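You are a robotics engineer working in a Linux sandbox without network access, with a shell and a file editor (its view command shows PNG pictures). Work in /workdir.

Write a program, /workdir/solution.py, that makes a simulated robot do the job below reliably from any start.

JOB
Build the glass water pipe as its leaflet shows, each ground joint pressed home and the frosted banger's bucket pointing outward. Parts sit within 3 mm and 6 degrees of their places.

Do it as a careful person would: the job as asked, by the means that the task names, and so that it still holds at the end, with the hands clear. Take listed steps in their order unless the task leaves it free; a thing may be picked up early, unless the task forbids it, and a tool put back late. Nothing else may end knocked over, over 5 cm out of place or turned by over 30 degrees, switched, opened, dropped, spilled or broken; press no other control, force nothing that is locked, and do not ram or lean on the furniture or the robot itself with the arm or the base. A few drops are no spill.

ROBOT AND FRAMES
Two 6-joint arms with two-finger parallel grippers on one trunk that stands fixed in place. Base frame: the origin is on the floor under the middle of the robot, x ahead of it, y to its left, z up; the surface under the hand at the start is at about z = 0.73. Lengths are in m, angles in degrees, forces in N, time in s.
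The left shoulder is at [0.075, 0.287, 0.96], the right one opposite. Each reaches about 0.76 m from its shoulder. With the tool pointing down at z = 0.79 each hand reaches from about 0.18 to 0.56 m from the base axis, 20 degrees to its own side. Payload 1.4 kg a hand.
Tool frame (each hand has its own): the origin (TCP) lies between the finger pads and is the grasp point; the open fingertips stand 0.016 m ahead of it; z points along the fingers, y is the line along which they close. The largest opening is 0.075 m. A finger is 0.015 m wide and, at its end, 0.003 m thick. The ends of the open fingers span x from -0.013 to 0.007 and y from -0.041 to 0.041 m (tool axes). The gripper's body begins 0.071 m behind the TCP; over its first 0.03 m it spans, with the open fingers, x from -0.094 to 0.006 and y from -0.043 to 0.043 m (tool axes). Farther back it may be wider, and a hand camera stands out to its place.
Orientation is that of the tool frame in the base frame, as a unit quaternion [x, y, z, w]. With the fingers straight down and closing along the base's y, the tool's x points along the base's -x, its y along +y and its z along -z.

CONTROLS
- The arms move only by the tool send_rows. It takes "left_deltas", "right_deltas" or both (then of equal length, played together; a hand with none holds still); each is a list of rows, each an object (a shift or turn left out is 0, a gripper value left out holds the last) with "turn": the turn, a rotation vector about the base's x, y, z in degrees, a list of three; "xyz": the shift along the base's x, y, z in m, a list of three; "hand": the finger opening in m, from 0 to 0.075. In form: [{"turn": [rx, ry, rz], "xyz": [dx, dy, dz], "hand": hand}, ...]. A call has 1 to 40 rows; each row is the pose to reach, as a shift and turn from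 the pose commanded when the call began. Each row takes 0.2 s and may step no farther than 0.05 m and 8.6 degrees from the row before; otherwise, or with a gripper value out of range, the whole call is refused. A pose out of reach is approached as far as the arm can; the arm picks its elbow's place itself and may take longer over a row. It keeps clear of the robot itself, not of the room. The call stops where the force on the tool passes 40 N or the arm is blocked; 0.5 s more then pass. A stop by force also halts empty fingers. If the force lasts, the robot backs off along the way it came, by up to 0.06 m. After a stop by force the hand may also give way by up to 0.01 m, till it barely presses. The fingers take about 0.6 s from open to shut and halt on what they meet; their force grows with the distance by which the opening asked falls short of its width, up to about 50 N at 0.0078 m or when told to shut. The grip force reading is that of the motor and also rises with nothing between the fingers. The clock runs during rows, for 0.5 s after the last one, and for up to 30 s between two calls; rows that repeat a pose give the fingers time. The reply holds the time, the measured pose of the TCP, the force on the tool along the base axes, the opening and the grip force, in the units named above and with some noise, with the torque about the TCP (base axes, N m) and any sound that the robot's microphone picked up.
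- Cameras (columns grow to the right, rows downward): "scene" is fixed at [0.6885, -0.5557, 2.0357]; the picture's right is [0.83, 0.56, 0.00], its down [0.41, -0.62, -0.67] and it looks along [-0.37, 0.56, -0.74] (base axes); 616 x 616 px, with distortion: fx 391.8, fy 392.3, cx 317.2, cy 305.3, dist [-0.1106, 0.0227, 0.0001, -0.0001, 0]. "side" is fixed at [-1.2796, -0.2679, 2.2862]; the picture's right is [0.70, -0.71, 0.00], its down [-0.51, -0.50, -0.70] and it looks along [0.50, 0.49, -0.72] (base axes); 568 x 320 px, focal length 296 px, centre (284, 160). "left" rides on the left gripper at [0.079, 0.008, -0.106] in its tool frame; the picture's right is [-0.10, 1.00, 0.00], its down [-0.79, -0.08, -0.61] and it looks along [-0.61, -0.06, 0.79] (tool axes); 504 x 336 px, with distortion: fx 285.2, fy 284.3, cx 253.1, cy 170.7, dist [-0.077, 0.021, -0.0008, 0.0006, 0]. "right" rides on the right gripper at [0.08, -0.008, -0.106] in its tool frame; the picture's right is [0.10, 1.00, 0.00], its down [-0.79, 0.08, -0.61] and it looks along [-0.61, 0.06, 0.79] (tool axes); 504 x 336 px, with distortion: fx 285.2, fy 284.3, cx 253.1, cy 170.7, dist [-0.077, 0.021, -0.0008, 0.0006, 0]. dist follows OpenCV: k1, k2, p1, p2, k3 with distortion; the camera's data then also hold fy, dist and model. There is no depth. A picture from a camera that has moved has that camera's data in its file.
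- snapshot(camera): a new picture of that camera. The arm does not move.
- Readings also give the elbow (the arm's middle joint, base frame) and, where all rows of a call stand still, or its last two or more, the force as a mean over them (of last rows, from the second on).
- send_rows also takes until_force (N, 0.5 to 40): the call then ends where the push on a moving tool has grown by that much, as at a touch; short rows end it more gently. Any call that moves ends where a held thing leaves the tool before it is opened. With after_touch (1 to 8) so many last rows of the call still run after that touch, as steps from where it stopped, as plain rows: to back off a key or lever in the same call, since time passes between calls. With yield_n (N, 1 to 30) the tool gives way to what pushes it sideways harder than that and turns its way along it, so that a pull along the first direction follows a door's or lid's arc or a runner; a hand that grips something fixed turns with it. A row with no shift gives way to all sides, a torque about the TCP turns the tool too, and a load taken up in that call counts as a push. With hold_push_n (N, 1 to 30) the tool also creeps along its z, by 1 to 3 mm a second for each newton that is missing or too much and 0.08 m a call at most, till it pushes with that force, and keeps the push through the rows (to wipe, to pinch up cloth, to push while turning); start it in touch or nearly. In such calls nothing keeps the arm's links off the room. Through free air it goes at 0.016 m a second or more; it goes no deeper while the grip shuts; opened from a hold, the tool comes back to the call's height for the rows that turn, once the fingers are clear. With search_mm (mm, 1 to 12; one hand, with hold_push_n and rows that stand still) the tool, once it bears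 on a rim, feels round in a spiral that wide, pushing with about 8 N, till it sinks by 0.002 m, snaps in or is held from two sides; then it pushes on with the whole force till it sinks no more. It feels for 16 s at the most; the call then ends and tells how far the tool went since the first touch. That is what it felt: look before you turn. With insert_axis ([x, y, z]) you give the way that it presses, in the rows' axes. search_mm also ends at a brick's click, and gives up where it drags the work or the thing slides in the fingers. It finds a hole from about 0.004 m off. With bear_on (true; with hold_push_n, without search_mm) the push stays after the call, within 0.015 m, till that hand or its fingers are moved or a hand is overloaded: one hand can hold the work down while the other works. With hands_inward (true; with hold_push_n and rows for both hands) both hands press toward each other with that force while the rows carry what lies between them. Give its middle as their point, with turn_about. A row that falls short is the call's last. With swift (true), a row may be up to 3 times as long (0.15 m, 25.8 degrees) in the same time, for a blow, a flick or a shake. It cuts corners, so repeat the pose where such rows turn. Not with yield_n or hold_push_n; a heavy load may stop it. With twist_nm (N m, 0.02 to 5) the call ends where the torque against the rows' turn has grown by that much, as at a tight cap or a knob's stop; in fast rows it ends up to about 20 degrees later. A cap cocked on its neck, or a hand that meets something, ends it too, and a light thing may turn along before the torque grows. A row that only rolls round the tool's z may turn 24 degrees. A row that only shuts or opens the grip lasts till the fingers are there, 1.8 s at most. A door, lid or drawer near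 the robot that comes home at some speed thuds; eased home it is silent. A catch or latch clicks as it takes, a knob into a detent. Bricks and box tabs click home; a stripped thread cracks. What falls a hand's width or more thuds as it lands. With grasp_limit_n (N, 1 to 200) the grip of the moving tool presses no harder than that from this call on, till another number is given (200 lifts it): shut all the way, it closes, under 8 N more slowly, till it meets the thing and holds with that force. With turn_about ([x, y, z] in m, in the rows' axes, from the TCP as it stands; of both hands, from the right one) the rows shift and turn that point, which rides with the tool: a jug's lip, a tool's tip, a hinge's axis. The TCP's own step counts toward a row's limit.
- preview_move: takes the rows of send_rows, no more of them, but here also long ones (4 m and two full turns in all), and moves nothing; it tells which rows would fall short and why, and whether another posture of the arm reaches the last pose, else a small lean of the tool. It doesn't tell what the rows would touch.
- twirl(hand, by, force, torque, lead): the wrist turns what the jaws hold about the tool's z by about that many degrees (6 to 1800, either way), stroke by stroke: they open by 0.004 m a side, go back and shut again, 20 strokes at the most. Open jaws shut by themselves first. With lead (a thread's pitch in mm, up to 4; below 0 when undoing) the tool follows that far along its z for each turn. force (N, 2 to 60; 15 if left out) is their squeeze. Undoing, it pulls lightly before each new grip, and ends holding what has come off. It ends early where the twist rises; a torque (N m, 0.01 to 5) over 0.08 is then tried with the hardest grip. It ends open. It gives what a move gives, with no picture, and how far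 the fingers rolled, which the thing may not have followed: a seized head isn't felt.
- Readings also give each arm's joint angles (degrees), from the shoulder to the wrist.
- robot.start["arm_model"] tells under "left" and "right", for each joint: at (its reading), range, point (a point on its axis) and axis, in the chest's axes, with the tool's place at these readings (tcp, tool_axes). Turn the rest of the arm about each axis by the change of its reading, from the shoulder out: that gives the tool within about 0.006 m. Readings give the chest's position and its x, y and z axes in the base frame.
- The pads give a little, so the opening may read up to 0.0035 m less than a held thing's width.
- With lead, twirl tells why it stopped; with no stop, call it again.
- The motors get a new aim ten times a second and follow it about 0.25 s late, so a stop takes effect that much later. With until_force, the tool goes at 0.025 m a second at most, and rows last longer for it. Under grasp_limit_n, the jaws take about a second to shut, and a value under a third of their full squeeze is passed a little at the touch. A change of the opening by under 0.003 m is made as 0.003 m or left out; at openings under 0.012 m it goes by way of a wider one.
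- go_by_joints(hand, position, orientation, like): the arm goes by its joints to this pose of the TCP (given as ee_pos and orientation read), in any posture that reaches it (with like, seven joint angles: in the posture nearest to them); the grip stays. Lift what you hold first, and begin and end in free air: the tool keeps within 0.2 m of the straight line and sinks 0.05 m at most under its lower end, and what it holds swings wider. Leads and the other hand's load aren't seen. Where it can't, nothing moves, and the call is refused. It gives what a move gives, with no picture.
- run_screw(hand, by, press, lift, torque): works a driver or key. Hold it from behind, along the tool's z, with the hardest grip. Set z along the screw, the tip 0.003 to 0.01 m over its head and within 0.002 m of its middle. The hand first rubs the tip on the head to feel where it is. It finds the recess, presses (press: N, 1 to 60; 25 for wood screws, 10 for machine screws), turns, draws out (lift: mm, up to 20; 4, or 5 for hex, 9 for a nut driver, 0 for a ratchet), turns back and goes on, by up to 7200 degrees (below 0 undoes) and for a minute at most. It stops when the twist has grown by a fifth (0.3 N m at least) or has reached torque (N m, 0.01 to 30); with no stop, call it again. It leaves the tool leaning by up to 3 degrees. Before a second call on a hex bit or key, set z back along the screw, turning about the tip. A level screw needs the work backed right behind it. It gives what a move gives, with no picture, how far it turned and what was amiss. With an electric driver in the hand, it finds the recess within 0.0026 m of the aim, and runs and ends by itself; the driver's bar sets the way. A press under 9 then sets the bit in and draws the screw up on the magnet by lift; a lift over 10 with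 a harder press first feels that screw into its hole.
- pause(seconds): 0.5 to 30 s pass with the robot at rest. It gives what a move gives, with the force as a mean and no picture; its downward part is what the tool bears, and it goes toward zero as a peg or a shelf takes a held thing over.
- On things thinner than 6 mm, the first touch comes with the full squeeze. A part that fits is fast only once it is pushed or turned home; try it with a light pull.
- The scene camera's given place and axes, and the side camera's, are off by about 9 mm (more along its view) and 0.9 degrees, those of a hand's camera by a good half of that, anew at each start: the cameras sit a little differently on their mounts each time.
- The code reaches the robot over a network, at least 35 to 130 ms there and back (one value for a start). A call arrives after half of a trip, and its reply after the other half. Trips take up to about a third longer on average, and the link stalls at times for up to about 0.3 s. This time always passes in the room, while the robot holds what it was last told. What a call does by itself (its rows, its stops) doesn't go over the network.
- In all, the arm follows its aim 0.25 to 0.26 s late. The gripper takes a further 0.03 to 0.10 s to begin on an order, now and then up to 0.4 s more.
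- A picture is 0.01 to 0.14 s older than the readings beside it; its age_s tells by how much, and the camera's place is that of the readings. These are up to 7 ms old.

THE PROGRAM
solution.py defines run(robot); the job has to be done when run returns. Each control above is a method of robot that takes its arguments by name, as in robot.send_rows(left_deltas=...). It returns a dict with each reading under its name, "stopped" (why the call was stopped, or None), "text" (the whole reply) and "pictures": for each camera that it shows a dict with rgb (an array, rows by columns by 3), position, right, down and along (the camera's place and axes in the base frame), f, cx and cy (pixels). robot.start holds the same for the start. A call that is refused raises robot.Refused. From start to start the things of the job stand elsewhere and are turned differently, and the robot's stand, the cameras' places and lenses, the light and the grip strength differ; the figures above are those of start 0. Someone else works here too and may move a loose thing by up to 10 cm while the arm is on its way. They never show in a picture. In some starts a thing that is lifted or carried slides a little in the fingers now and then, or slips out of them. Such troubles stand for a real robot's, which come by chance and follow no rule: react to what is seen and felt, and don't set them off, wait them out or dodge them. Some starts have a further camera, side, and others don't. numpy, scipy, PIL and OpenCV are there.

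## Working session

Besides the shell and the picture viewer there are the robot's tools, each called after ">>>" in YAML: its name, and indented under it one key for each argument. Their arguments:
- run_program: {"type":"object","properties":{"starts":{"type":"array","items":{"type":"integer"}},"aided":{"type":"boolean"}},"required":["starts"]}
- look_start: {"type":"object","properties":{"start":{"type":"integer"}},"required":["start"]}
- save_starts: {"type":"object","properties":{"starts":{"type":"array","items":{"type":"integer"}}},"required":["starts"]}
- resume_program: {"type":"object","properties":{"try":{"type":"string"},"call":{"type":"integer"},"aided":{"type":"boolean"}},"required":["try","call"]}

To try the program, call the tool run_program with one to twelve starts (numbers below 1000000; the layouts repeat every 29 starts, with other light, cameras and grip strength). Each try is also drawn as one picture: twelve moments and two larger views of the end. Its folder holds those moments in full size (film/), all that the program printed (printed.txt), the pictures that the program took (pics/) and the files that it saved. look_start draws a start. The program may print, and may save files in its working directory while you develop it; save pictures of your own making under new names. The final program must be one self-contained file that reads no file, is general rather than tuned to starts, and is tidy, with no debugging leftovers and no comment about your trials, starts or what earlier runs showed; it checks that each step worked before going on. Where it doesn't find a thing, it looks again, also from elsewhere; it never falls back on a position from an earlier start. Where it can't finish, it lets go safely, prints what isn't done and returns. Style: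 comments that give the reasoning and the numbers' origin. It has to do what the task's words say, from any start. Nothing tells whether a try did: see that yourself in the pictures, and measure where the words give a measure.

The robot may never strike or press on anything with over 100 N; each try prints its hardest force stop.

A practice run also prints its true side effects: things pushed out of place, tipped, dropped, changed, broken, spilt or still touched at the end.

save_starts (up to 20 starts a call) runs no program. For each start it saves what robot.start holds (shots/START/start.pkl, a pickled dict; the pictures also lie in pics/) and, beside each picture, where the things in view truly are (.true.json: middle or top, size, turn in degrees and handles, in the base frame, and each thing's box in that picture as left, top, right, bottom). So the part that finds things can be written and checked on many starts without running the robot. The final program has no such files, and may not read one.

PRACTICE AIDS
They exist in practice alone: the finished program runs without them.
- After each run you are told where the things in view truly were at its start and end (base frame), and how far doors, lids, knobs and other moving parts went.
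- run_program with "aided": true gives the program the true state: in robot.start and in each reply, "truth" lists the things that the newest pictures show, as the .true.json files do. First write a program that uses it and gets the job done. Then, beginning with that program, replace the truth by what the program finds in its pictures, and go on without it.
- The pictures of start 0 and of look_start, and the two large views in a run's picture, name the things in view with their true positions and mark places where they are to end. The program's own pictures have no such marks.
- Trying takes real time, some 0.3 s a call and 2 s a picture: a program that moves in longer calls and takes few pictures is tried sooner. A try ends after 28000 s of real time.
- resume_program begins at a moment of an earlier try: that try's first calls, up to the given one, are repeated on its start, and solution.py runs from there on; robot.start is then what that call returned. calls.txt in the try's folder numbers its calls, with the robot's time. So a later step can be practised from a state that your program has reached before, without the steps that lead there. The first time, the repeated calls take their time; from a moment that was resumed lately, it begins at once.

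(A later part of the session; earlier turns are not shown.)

View /tmp/a.png

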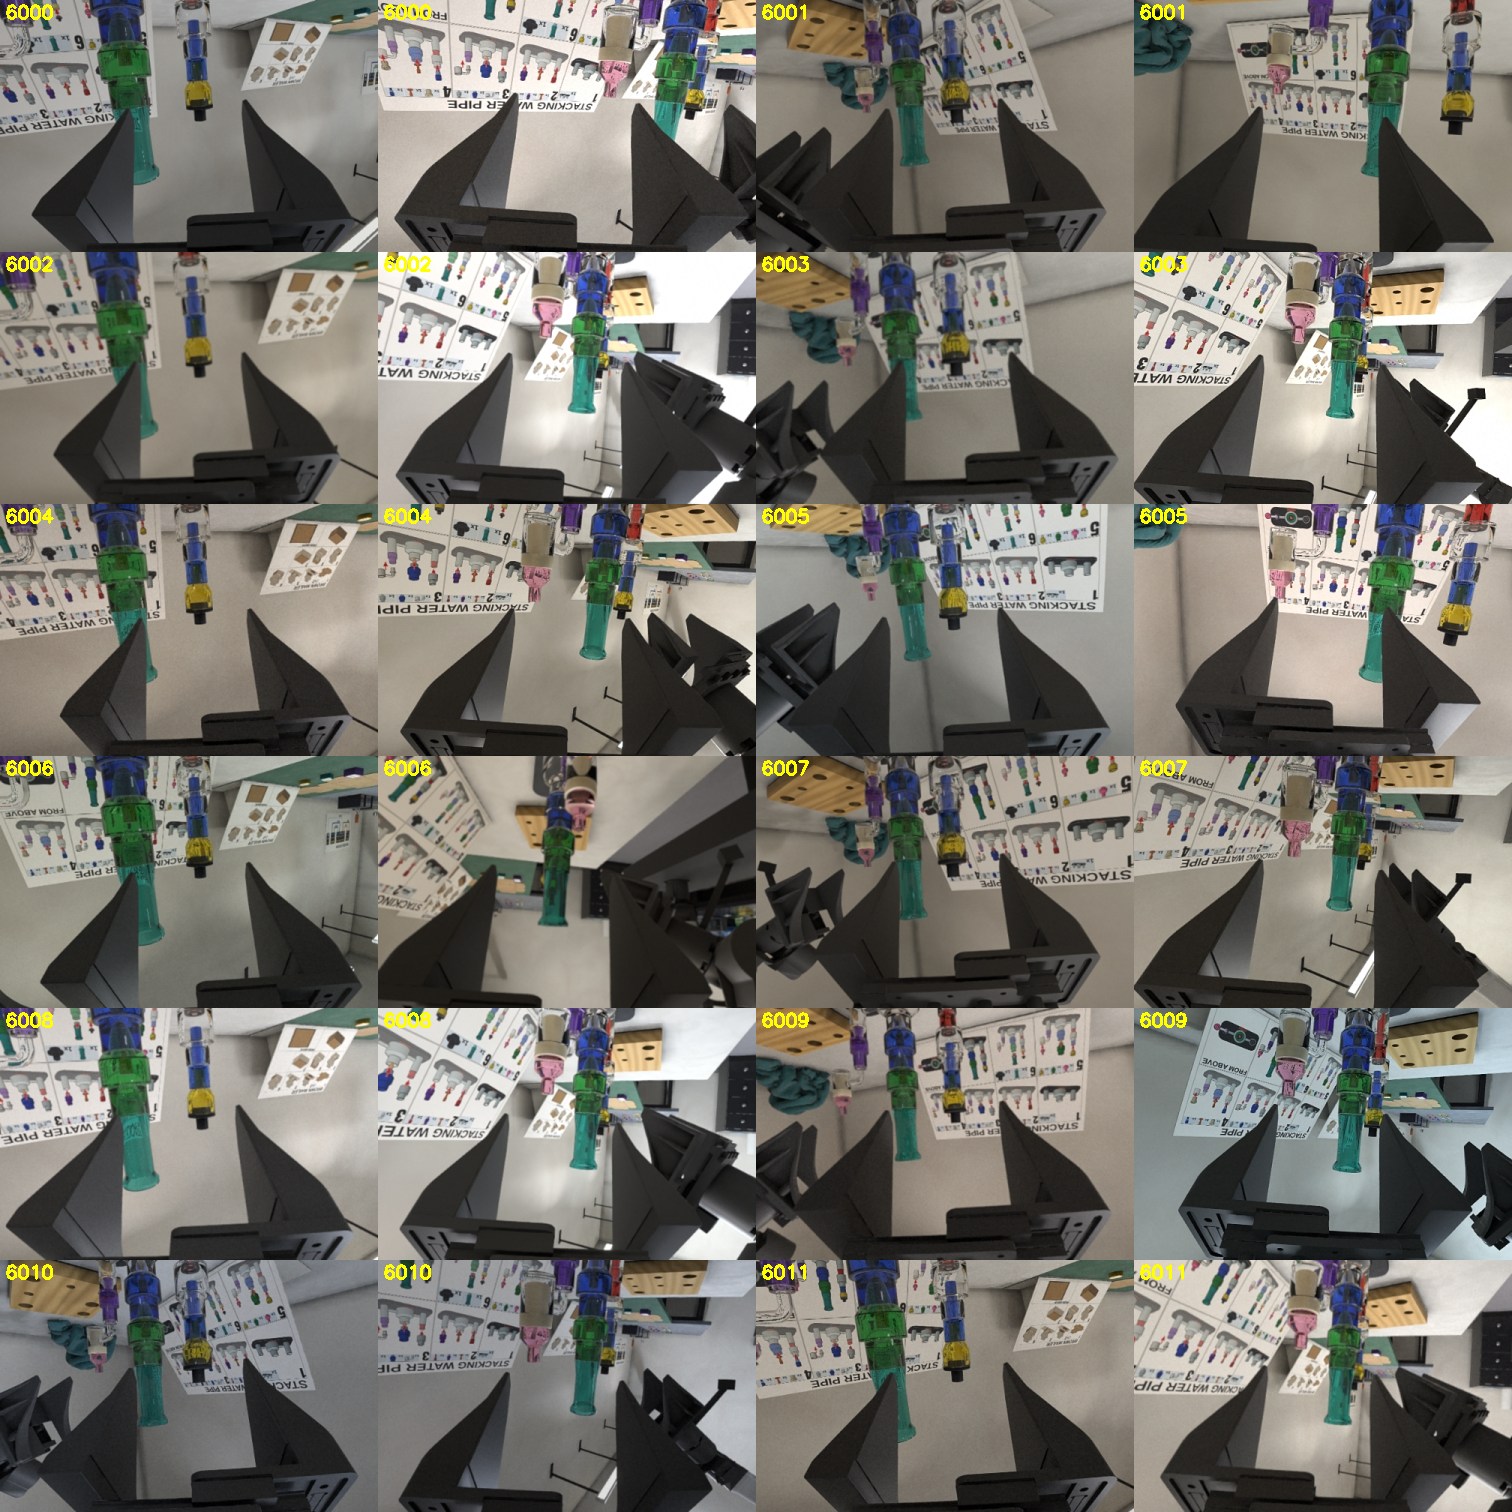

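```bash
cd /workdir && grep -n -i "stop\|block\|left the\|thud" runs/027_start6009/calls.txt | cut -c1-260 | head -20; echo; head -5 runs/027_start6009/calls.txt | cut -c1-300; echo; grep -n -i "stop\|block\|left the\|thud" runs/027_start6010/calls.txt | cut -c1-260 | head; cat src/60_motion.py
```

```text
1 5.4 s send_rows
2 7.0 s send_rows
3 7.1 s snapshot
4 7.3 s snapshot
5 10.7 s send_rows

# ----------------------------------------------------------------------------- moving

class Hands:
    """The robot's controls in terms of true tool poses.

    A joint comes to rest short of its aim by its friction and sag. Every move therefore
    changes the aim by as much as the joints have to change, which keeps that lag out of it."""

    def __init__(self, robot, world):
        self.robot, self.world, self.snaps = robot, world, 0
        self.note(robot.start)
        self.aim = {arm: arm.q for arm in world.arms.values()}
        for arm in world.arms.values():
            arm.reported_mount = inverse(arm.read) @ self.reported_camera(robot.start["pictures"][arm.name])

    @staticmethod
    def reported_camera(picture):
        axes = Rotation.from_matrix(np.c_[picture["right"], picture["down"], picture["along"]]).as_matrix()
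        return frame(picture["position"], axes)

    def note(self, reply):
        self.reply = reply
        self.snaps += "snap" in reply.get("text", "")
        for arm in self.world.arms.values():
            axes = Rotation.from_quat(reply[arm.name + "_orientation"]).as_matrix()
            arm.set_read(frame(reply[arm.name + "_ee_pos"], axes))
            arm.opening = reply[arm.name + "_opening"]

    def force(self, arm):
        """The force on the tool, as a mean where the last rows stood still."""
        return np.array(self.reply.get(arm.name + "_mean force", self.reply[arm.name + "_contact_force"]))

    def picture(self, arm):
        picture = self.robot.snapshot(camera=arm.name)["pictures"][arm.name]
        arm.set_read(self.reported_camera(picture) @ inverse(arm.reported_mount))
        self.world.age(arm)
        return View(arm, picture)

    def play(self, arm, aims, opening=None, **options):
        """Send the arm through these joint aims, a row each. Tells whether it got through them all."""
        fingers = {} if opening is None else {"hand": float(np.clip(opening, 0, 0.075))}
        for first in range(0, len(aims), 40):
            batch, start = np.array(aims[first:first + 40]), forward(arm.side, self.aim[arm])[0]
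            steps = [between(start, pose) for pose in forward(arm.side, batch)[0]]
            rows = [dict(fingers, xyz=shift.tolist(), turn=(rotvec / DEG).tolist()) for shift, rotvec in steps]
            try:
                self.note(self.robot.send_rows(**{arm.name + "_deltas": rows}, **options))
            except self.robot.Refused:
                return False
            # After a stop, or a row that fell short, the robot takes the pose where it is for its aim.
            if self.reply["stopped"] or "out of reach" in self.reply["text"]:
                self.aim.update({each: each.q for each in (self.aim if self.reply["stopped"] else [arm])})
                self.note(self.robot.pause(seconds=1.5))  # what has slipped out comes to rest, and the fingers shut
                return False
            self.aim[arm] = batch[-1]
        return True

    @staticmethod
    def paced(arm, along, stride):
        """Rows along these joint angles that step by stride at most, and by 7.5 degrees."""
        poses = forward(arm.side, along)[0]
        turns = length(rotvec_of(poses[1:, :3, :3] @ poses[:-1, :3, :3].swapaxes(1, 2)))
        time = np.r_[0, np.cumsum(np.maximum(length(np.diff(poses[:, :3, 3], axis=0)) / stride, turns / (7.5 * DEG)) + 1e-6)]
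        rows = np.linspace(0, time[-1], 2 + int(time[-1]))[1:]
        return list(np.transpose([np.interp(rows, time, angles) for angles in along.T]))

    def aim_for(self, arm, aim, stride=0.012, still=0):
        """Change the joints' aim and hold it for so many rows."""
        return self.play(arm, self.paced(arm, np.array([self.aim[arm], aim]), stride) + [aim] * still)

    def glide(self, arm, pose, stride=0.012, still=0):
        """Take the tool to a pose nearby along a straight line."""
        shift, rotvec = between(arm.pose, pose)
        shares = np.linspace(0, 1, 2 + int(length(shift) / 0.015 + length(rotvec) / 0.2))
        along = np.array([arm.reading_at(moved_by(arm.pose, share * shift, share * rotvec)) for share in shares])
        rows = self.paced(arm, along - along[0] + self.aim[arm], stride)
        return self.play(arm, rows + rows[-1:] * still)

    def settle(self, arm, pose, within=0.8 * MM, tries=3):
        """Correct until the tool is at pose; its height matters half as much. Tells whether the way was free:
        friction swallows up to 7 mm of a correction, and one that fails by more is taken back."""
        for _ in range(tries):
            aim, (shift, rotvec) = self.aim[arm], between(arm.pose, pose)
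            if length(shift * (1, 1, 0.5)) < within and length(rotvec) < 1.2 * DEG:
                break
            if not self.glide(arm, moved_by(arm.pose, shift, 0.8 * rotvec)):
                return False
            if length(between(arm.pose, pose)[0]) > max(0.7 * length(shift), 8 * MM):
                self.aim_for(arm, aim)
                return False
        return True

    def follow(self, arm, legs):
        """Play a route of the planner's: slowly where there is little room, with a halt at each corner."""
        rows, lag = [], self.aim[arm] - arm.q
        way = np.cumsum([0] + [length(along[-1] - along[0]) for along, _ in legs])
        for (along, room), begin, end in zip(legs, way, way[1:]):
            # After a long way the joints end up with another lag, which is best taken as none.
            share = np.linspace(begin, end, len(along))[:, None] / max(way[-1], 0.5)
            rows += self.paced(arm, along + (1 - share) * lag, np.clip(np.minimum(room[1:], room[:-1]), 0.012, 0.04))
            rows += rows[-1:]
        return self.play(arm, rows)

    def fingers(self, arm, opening, **options):
        """Five rows also cover the half second by which the gripper may begin late."""
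        return self.play(arm, [self.aim[arm]] * 5, opening, **options)
```

```bash
cd /workdir && grep -n "pause" runs/027_start6009/calls.txt runs/027_start6010/calls.txt runs/024_start5018/calls.txt; ls runs/027_start6009/pics | tr '\n' ' ' | cut -c1-3000; cat runs/027_start6009/printed.txt; cat mk.sh; cat devtask.py
```

```text
runs/027_start6009/calls.txt:152:152 233.5 s pause
runs/024_start5018/calls.txt:219:219 320.4 s pause
000_left.json 000_left.png 000_right.json 000_right.png 000_scene.json 000_scene.png 000_side.json 000_side.png 004_left.json 004_left.png 005_right.json 005_right.png 009_left.json 009_left.png 010_right.json 010_right.png 014_left.json 014_left.png 015_right.json 015_right.png 019_left.json 019_left.png 024_left.json 024_left.png 033_left.json 033_left.png 035_left.json 035_left.png 036_right.json 036_right.png 041_left.json 041_left.png 042_right.json 042_right.png 049_left.json 049_left.png 050_right.json 050_right.png 056_left.json 056_left.png 057_right.json 057_right.png 061_left.json 061_left.png 062_right.json 062_right.png 070_right.json 070_right.png 073_right.json 073_right.png 081_right.json 081_right.png 085_left.json 085_left.png 086_right.json 086_right.png 089_left.json 089_left.png 090_right.json 090_right.png 097_left.json 097_left.png 098_right.json 098_right.png 108_left.json 108_left.png 109_right.json 109_right.png 114_left.json 114_left.png 118_left.json 118_left.png 127_left.json 127_left.png 130_left.json 130_left.png 131_right.json 131_right.png 133_left.json 133_left.png 134_right.json 134_right.png 141_left.json 141_left.png 142_right.json 142_right.png 143_left.json 143_left.png 144_right.json 144_right.png 147_left.json 147_left.png 148_right.json 148_right.png 152_left.json 152_left.png 153_right.json 153_right.png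 163_left.json 163_left.png 164_right.json 164_right.png 169_right.json 169_right.png 173_right.json 173_right.png 188_right.json 188_right.png 191_right.json 191_right.png 199_right.json 199_right.png 202_left.json 202_left.png 203_right.json 203_right.png 207_left.json 207_left.png 208_right.json 208_right.png 215_left.json 215_left.png 216_right.json 216_right.png 224_left.json 224_left.png 225_right.json 225_right.png 228_left.json 228_left.png 231_left.json 231_left.png 235_left.json 235_left.png 236_right.json 236_right.png 240_left.json 240_left.png 241_right.json 241_right.png 244_left.json 244_left.png 245_right.json 245_right.png 247_left.json 247_left.png 250_left.json 250_left.png 254_left.json 254_left.png 258_left.json 258_left.png 266_left.json 266_left.png 268_left.json 268_left.png 269_right.json 269_right.png 272_left.json 272_left.png 273_right.json 273_right.png 277_left.json 277_left.png 278_right.json 278_right.png 287_left.json 287_left.png 288_right.json 288_right.png 292_right.json 292_right.png 298_right.json 298_right.png 300_right.json 300_right.png 303_right.json 303_right.png 308_right.json 308_right.png 313_right.json 313_right.png 316_left.json 316_left.png 317_right.json 317_right.png 321_left.json 321_left.png 322_right.json 322_right.png 329_left.json 329_left.png 330_right.json 330_right.png 339_left.json 339_left.png 340_right.json 340_right.png 346_right.json 346_right.png 350_right.json 350_right.png 356_right.json 356_right.png 358_left.json 358_left.png 359_right.json 359_right.png 363_left.json 363_left.png 364_right.json 364_right.png 368_left.json 368_left.png 3
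blue chamber: the arm was stopped on its way
blue chamber: it is not where it was
The pipe is built.
#!/bin/bash
# development build: library + recorder + a script
cat src/[0-9]*.py devrec.py devtruth.py "$@" > solution.py; python3 -c "import ast;ast.parse(open('solution.py').read())"
# ---- tracing (development only)
import traceback
LOG=[];CUR={'part':None,'robot':None}
def log(*a): r=CUR['robot'];LOG.append('%4d %6.1f '%(r.n,r.clock)+' '.join(str(x) for x in a))
def mm(v): return '['+' '.join('%.1f'%(x*1e3) for x in v)+']'
def nm(x): return getattr(x,'name',None)
def traced(cls,name,after=None,before=None):
    f=getattr(cls,name)
    def g(s,*a,**k):
        if before: before(s,*a,**k)
        t=time.process_time();r=f(s,*a,**k)
        if after:
            try: after(s,r,time.process_time()-t,*a,**k)
            except Exception: log(traceback.format_exc())
        return r
    setattr(cls,name,g)
class Abort(BaseException): pass
LIMIT=dict(pics=300,setbacks=6)
def t_pic(s,r,dt,arm):
    CUR['pics']=CUR.get('pics',0)+1
    if CUR['pics']>LIMIT['pics'] or CUR.get('setbacks',0)>LIMIT['setbacks']: raise Abort
    for t in getattr(CUR['robot'],'last_truth',[]): CUR['truth'].append(t)
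def t_look(s,views,dt,*arms):
    w=s.world;p=CUR['part'];out='look %s %.1fs'%('+'.join(a.name[0] for a in arms),dt);T=CUR['truth'][::-1]
    if p is not None and not p.lost and not w.base.lost:
        par=w.bodies[SEATS[p.name][0]];t=truth_of(p,T);out+=' ag %.2f'%w.agreement(views,p)
        ref=par if isinstance(p.parent,Arm) and length((p.pose-w.seat(p))[:2,3])<.02 or p.parent is par else p.parent if isinstance(p.parent,Body) else None
        if t:
            e=truth_misfit(p,t,p.pose);tr=ref and truth_of(ref,T)
            if tr: e[:3]-=truth_misfit(ref,tr,ref.pose)[:3]
            out+=' err%s%s tilt true %s est %.1f'%('/'+ref.name if tr else '',mm(e),t['tilt'],angle_between(p.pose[:3,2],UP)/DEG)
        if ref is par: out+=' left %s pag %.2f'%(mm((p.pose-w.seat(p))[:3,3]),w.agreement(views,par))
        if isinstance(p.parent,Arm): out+=' inhand %s'%mm(carry(p.local,p.middle))
    log('   ',out)
def t_install(s,p): CUR['part']=p;CUR['robot'].tag=p.name;log('=====',p.name,'on',nm(p.parent))
def t_move(s,m,dt,p,spare,earlier):
    if m is None: return log('  plan none %.1fs'%dt)
    T=p.pose@m.grip;G=m.goal@m.grip;f=lambda T:'yaw %d pitch %d'%(heading(-T[:3,0]+T[:3,2])/DEG,angle_between(T[:3,2],-UP)/DEG*np.sign(-T[2,0]))
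    log('  plan %.1fs'%dt,m.arm.name,'seat' if m.to_seat else 'table %s'%mm(m.goal[:3,3]),'merit %.2f'%m.merit,'grip',mm(m.grip[:3,3]),'w %.0f+%.0f'%(m.width*1e3,spare*1e3),'tilt %d->%d'%(angle_between(p.pose[:3,2],UP)/DEG,angle_between(m.goal[:3,2],UP)/DEG),'pick',f(T),'put',f(G))
def t_play(s,r,dt,arm,aims,opening=None,**k):
    b=brief(s.reply)
    if b or not r or arm.name+'_mean force' in s.reply and len(aims)<14 and abs(s.force(arm)).max()>2.5 or k: log('      play',arm.name[0],len(aims),'F',np.round(s.force(arm),1),'op %.1f'%(arm.opening*1e3),b[:160])
def t_find(s,r,dt,b,*a,**k):
    t=r and truth_of(b,CUR['truth'][::-1]);log('  find',b.name,r,'%.1fs'%dt,mm(truth_misfit(b,t,b.pose)) if t else '')
traced(Hands,'picture',t_pic);traced(Eyes,'look',t_look,lambda s,*a:CUR.update(truth=[]));traced(Builder,'install',None,t_install);traced(Planner,'next_move',t_move);traced(Hands,'play',t_play);traced(Eyes,'find',t_find)
traced(Eyes,'follow_swing',lambda s,r,dt,p,v:log('    swing %.1fs -> ag %.2f tilt %.0f'%(dt,s.world.agreement(v,p),angle_between(p.pose[:3,2],UP)/DEG)))
traced(Builder,'set_opening',lambda s,r,dt,arm,op:(not r or dt>.05) and log('      set_opening',arm.name,r,'%.2fs'%dt))
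traced(Eyes,'confirm',lambda s,r,dt,b,v:(not r or dt>.15) and log('    confirm',b.name,r,'%.2f'%s.world.agreement(v,b)))
for _n in('survey','examine','take','shove','set_down','enter','press_home','present','recover','aim_at','park','inspect'):
    traced(Builder,_n,(lambda n:lambda s,r,dt,*a,**k:n in('aim_at','examine','survey') and r is False and log('  ->',n,r))(_n),(lambda n:lambda s,*a,**k:n not in('aim_at','park') and log('  '+n,a and nm(a[0]) or ''))(_n))
traced(Hands,'settle',lambda s,r,dt,arm,pose,*a,**k:(r is False or length(between(arm.pose,pose)[0])>.003) and log('      settle',r,mm(between(arm.pose,pose)[0])))
traced(Planner,'route',lambda s,r,dt,arm,*a,**k:(r is None or min(x.min() for _,x in r)<.004) and log('      route',arm.name,None if r is None else '%.1f'%(1e3*min(x.min() for _,x in r))))
_print=print
def print(*a): CUR['setbacks']=CUR.get('setbacks',0)+1;log('PRINT',*a);'on purpose' in str(a) or _print('%d'%CUR['robot'].n,*a)
def run(robot):
    robot=CUR['robot']=Spy(robot);t0=time.time()
    try:
        b=Builder(robot);robot.world=b.world;robot.hands=b.hands
        if 'dev_setup' in globals(): dev_setup(b,robot)
        try: b.build()
        except Abort: print('ABORT')
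        b.finish()
        left=[p.name for p in b.parts if p not in b.home]
        print('left',left,'clock %d'%robot.clock,'cpu %d'%time.process_time(),'real %d'%(time.time()-t0),'pics',sum(e['call']=='snapshot' for e in REC))
    except Exception: print(traceback.format_exc()[-700:])
    finally: robot.save();open('log.txt','w').write('\n'.join(LOG)+'\n')
```

```bash
cd /workdir && sed -n 140,175p runs/027_start6009/calls.txt; python3 - <<'E'
import cv2,numpy as np
d='runs/027_start6009/pics/'
fs=['147_left','148_right','152_left','153_right','163_left','164_right']
fs=['141_left','142_right','147_left','148_right','152_left','153_right','163_left','164_right','169_right']
ims=[]
for f in fs:
    im=cv2.imread(d+f+'.png');cv2.putText(im,f,(5,18),0,.6,(0,255,255),2);ims.append(im)
cv2.imwrite('/tmp/a.png',np.vstack([np.hstack(ims[i:i+3]) for i in range(0,9,3)]))
E
```

```text
140 214.5 s send_rows
141 216.9 s send_rows
142 217.1 s snapshot
143 218.2 s send_rows
144 219.9 s send_rows
145 220.0 s snapshot
146 221.0 s send_rows
147 221.8 s send_rows
148 224.0 s send_rows
149 225.9 s send_rows
150 229.1 s send_rows
151 231.4 s send_rows
152 233.5 s pause
153 235.3 s send_rows
154 237.0 s send_rows
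155 238.8 s send_rows
156 248.2 s send_rows
157 252.2 s send_rows
158 252.3 s snapshot
159 253.6 s send_rows
160 255.0 s send_rows
161 255.2 s snapshot
162 256.3 s send_rows
163 257.1 s send_rows
164 258.0 s send_rows
165 260.2 s send_rows
166 261.9 s send_rows
167 265.1 s send_rows
168 265.2 s snapshot
169 267.4 s send_rows
170 271.3 s send_rows
171 271.5 s snapshot
172 271.6 s snapshot
173 273.1 s send_rows
174 274.0 s send_rows
175 274.8 s send_rows
```

View /tmp/a.png

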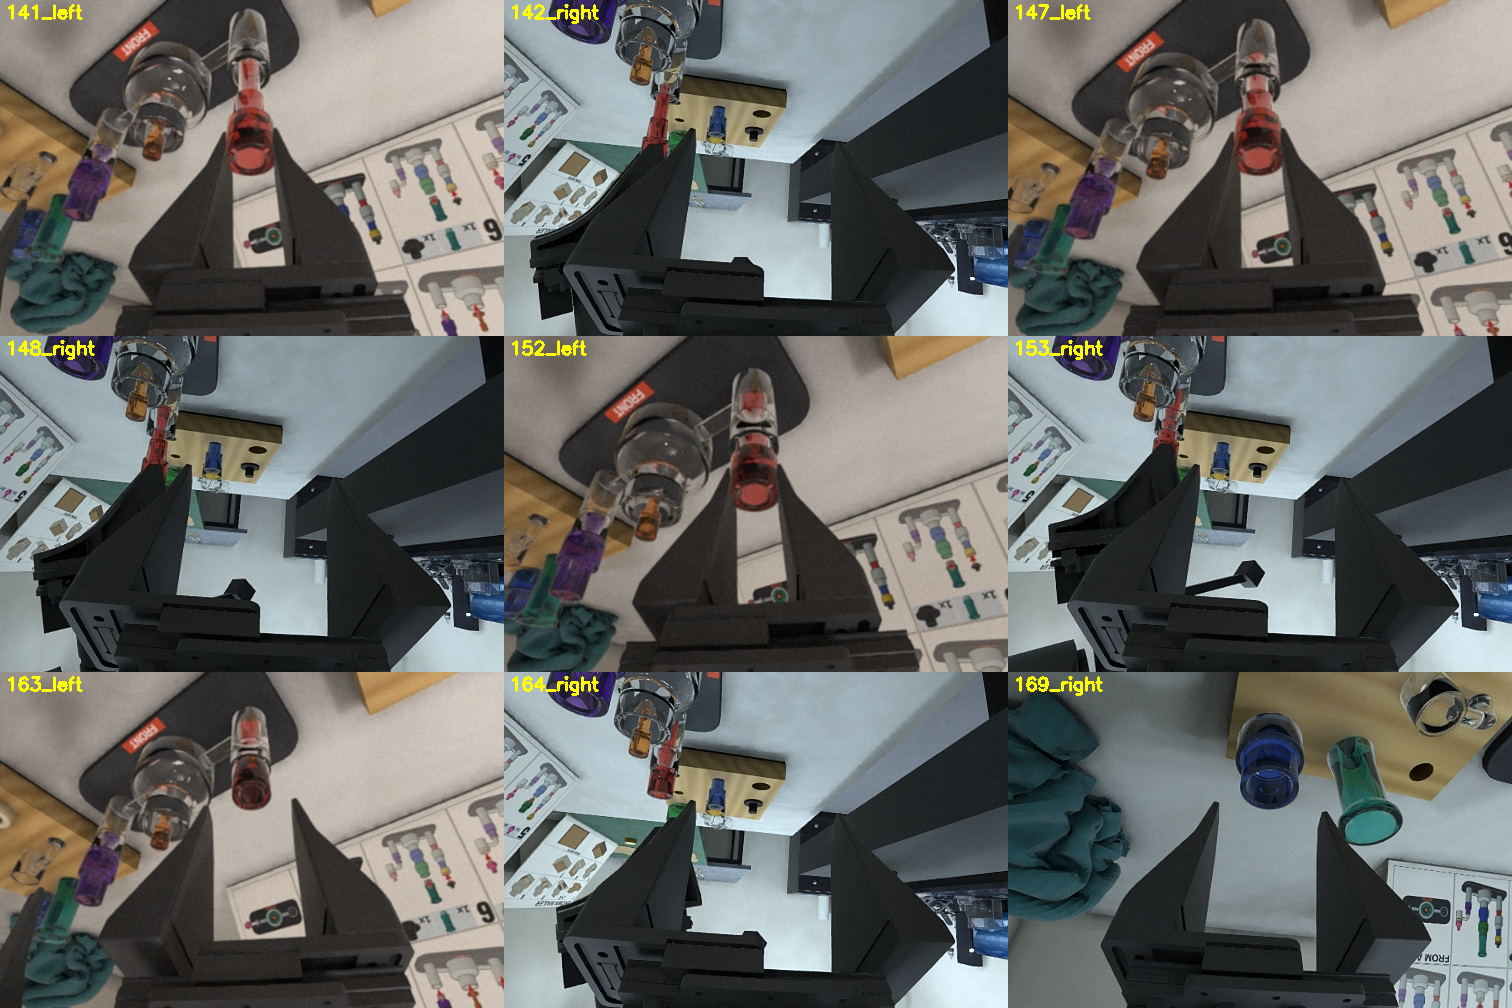

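```bash
cd /workdir && python3 - <<'E'
import cv2,numpy as np
d='runs/027_start6009/pics/'
fs=['169_right','173_right','188_right','191_right','199_right','202_left','203_right','207_left','208_right']
ims=[]
for f in fs:
    im=cv2.imread(d+f+'.png');cv2.putText(im,f,(5,18),0,.6,(0,255,255),2);ims.append(im)
cv2.imwrite('/tmp/a.png',np.vstack([np.hstack(ims[i:i+3]) for i in range(0,9,3)]))
E
grep -c snapshot runs/027_start6009/calls.txt; awk '$4=="snapshot"{print $1}' runs/027_start6009/calls.txt | head -60 | tr '\n' ' '
```

```text
200
3 4 7 8 11 12 15 19 26 28 29 33 34 40 41 46 47 50 51 56 59 65 68 69 72 73 79 80 88 89 93 97 104 107 108 110 111 117 118 119 120 123 124 127 128 137 138 142 145 158 161 168 171 172 176 177 183 184 191 192 
```

View /tmp/a.png

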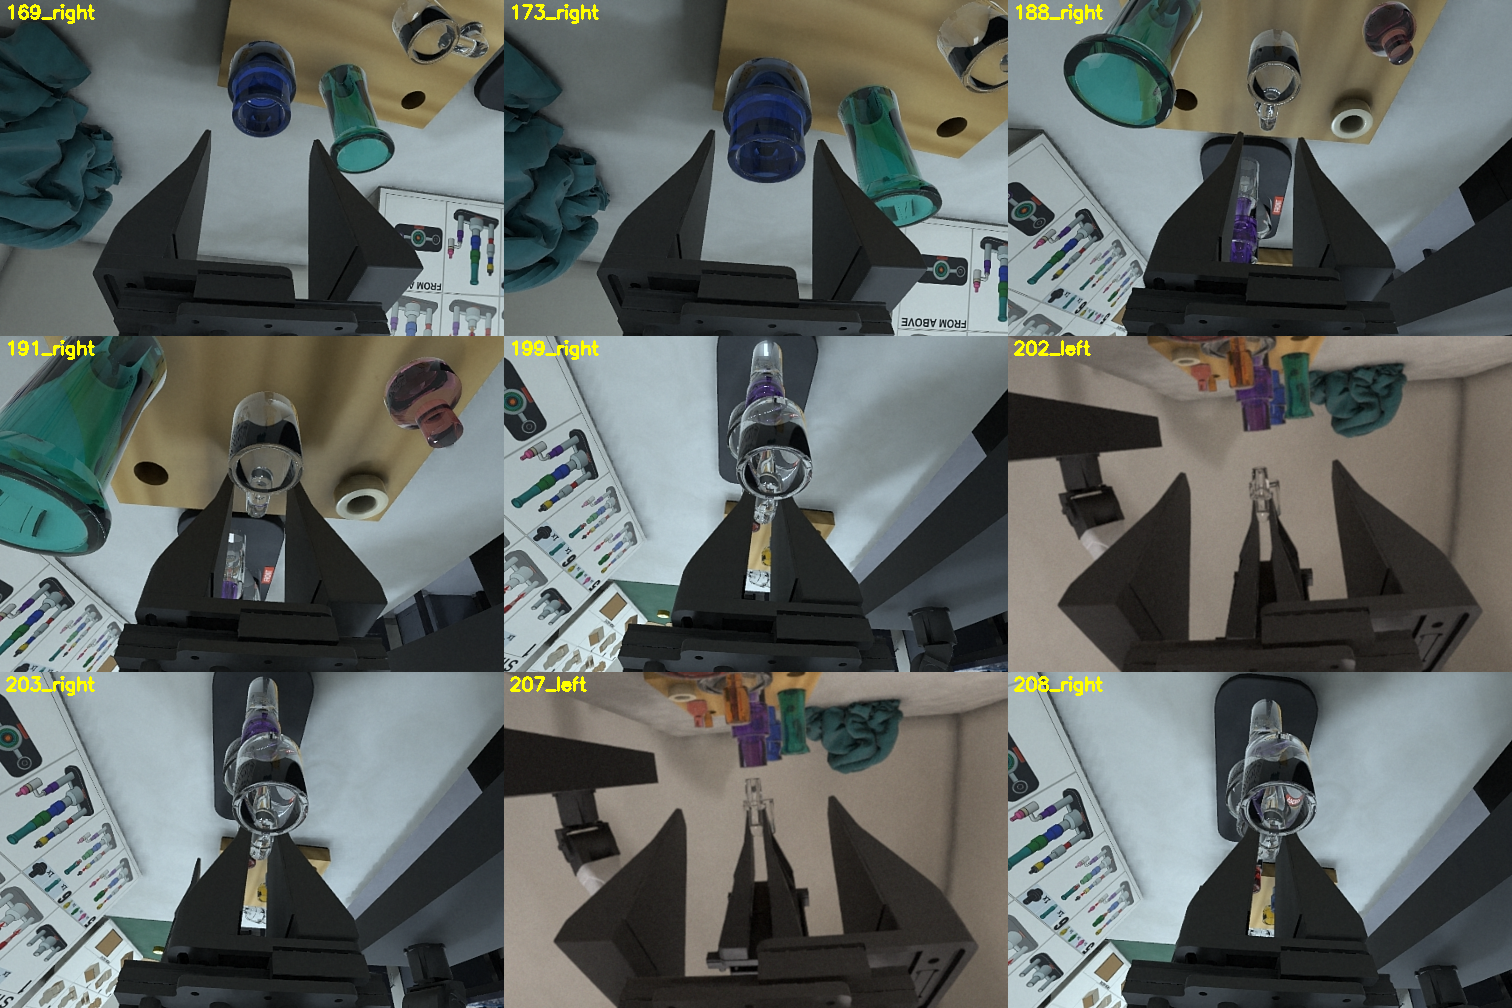

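```bash
cd /workdir && python3 - <<'E'
import cv2,numpy as np,glob
d='runs/027_start6009/pics/'
fs=sorted(glob.glob(d+'*.png'))
fs=[f for f in fs if 285<=int(f.split('/')[-1].split('_')[0])<=320][:12]
ims=[]
for f in fs:
    im=cv2.resize(cv2.imread(f),(378,252),interpolation=cv2.INTER_AREA);cv2.putText(im,f.split('/')[-1],(5,18),0,.6,(0,255,255),2);ims.append(im)
while len(ims)%4: ims.append(ims[0]*0)
cv2.imwrite('/tmp/a.png',np.vstack([np.hstack(ims[i:i+4]) for i in range(0,len(ims),4)]))
E
```

```text
(no output)
```

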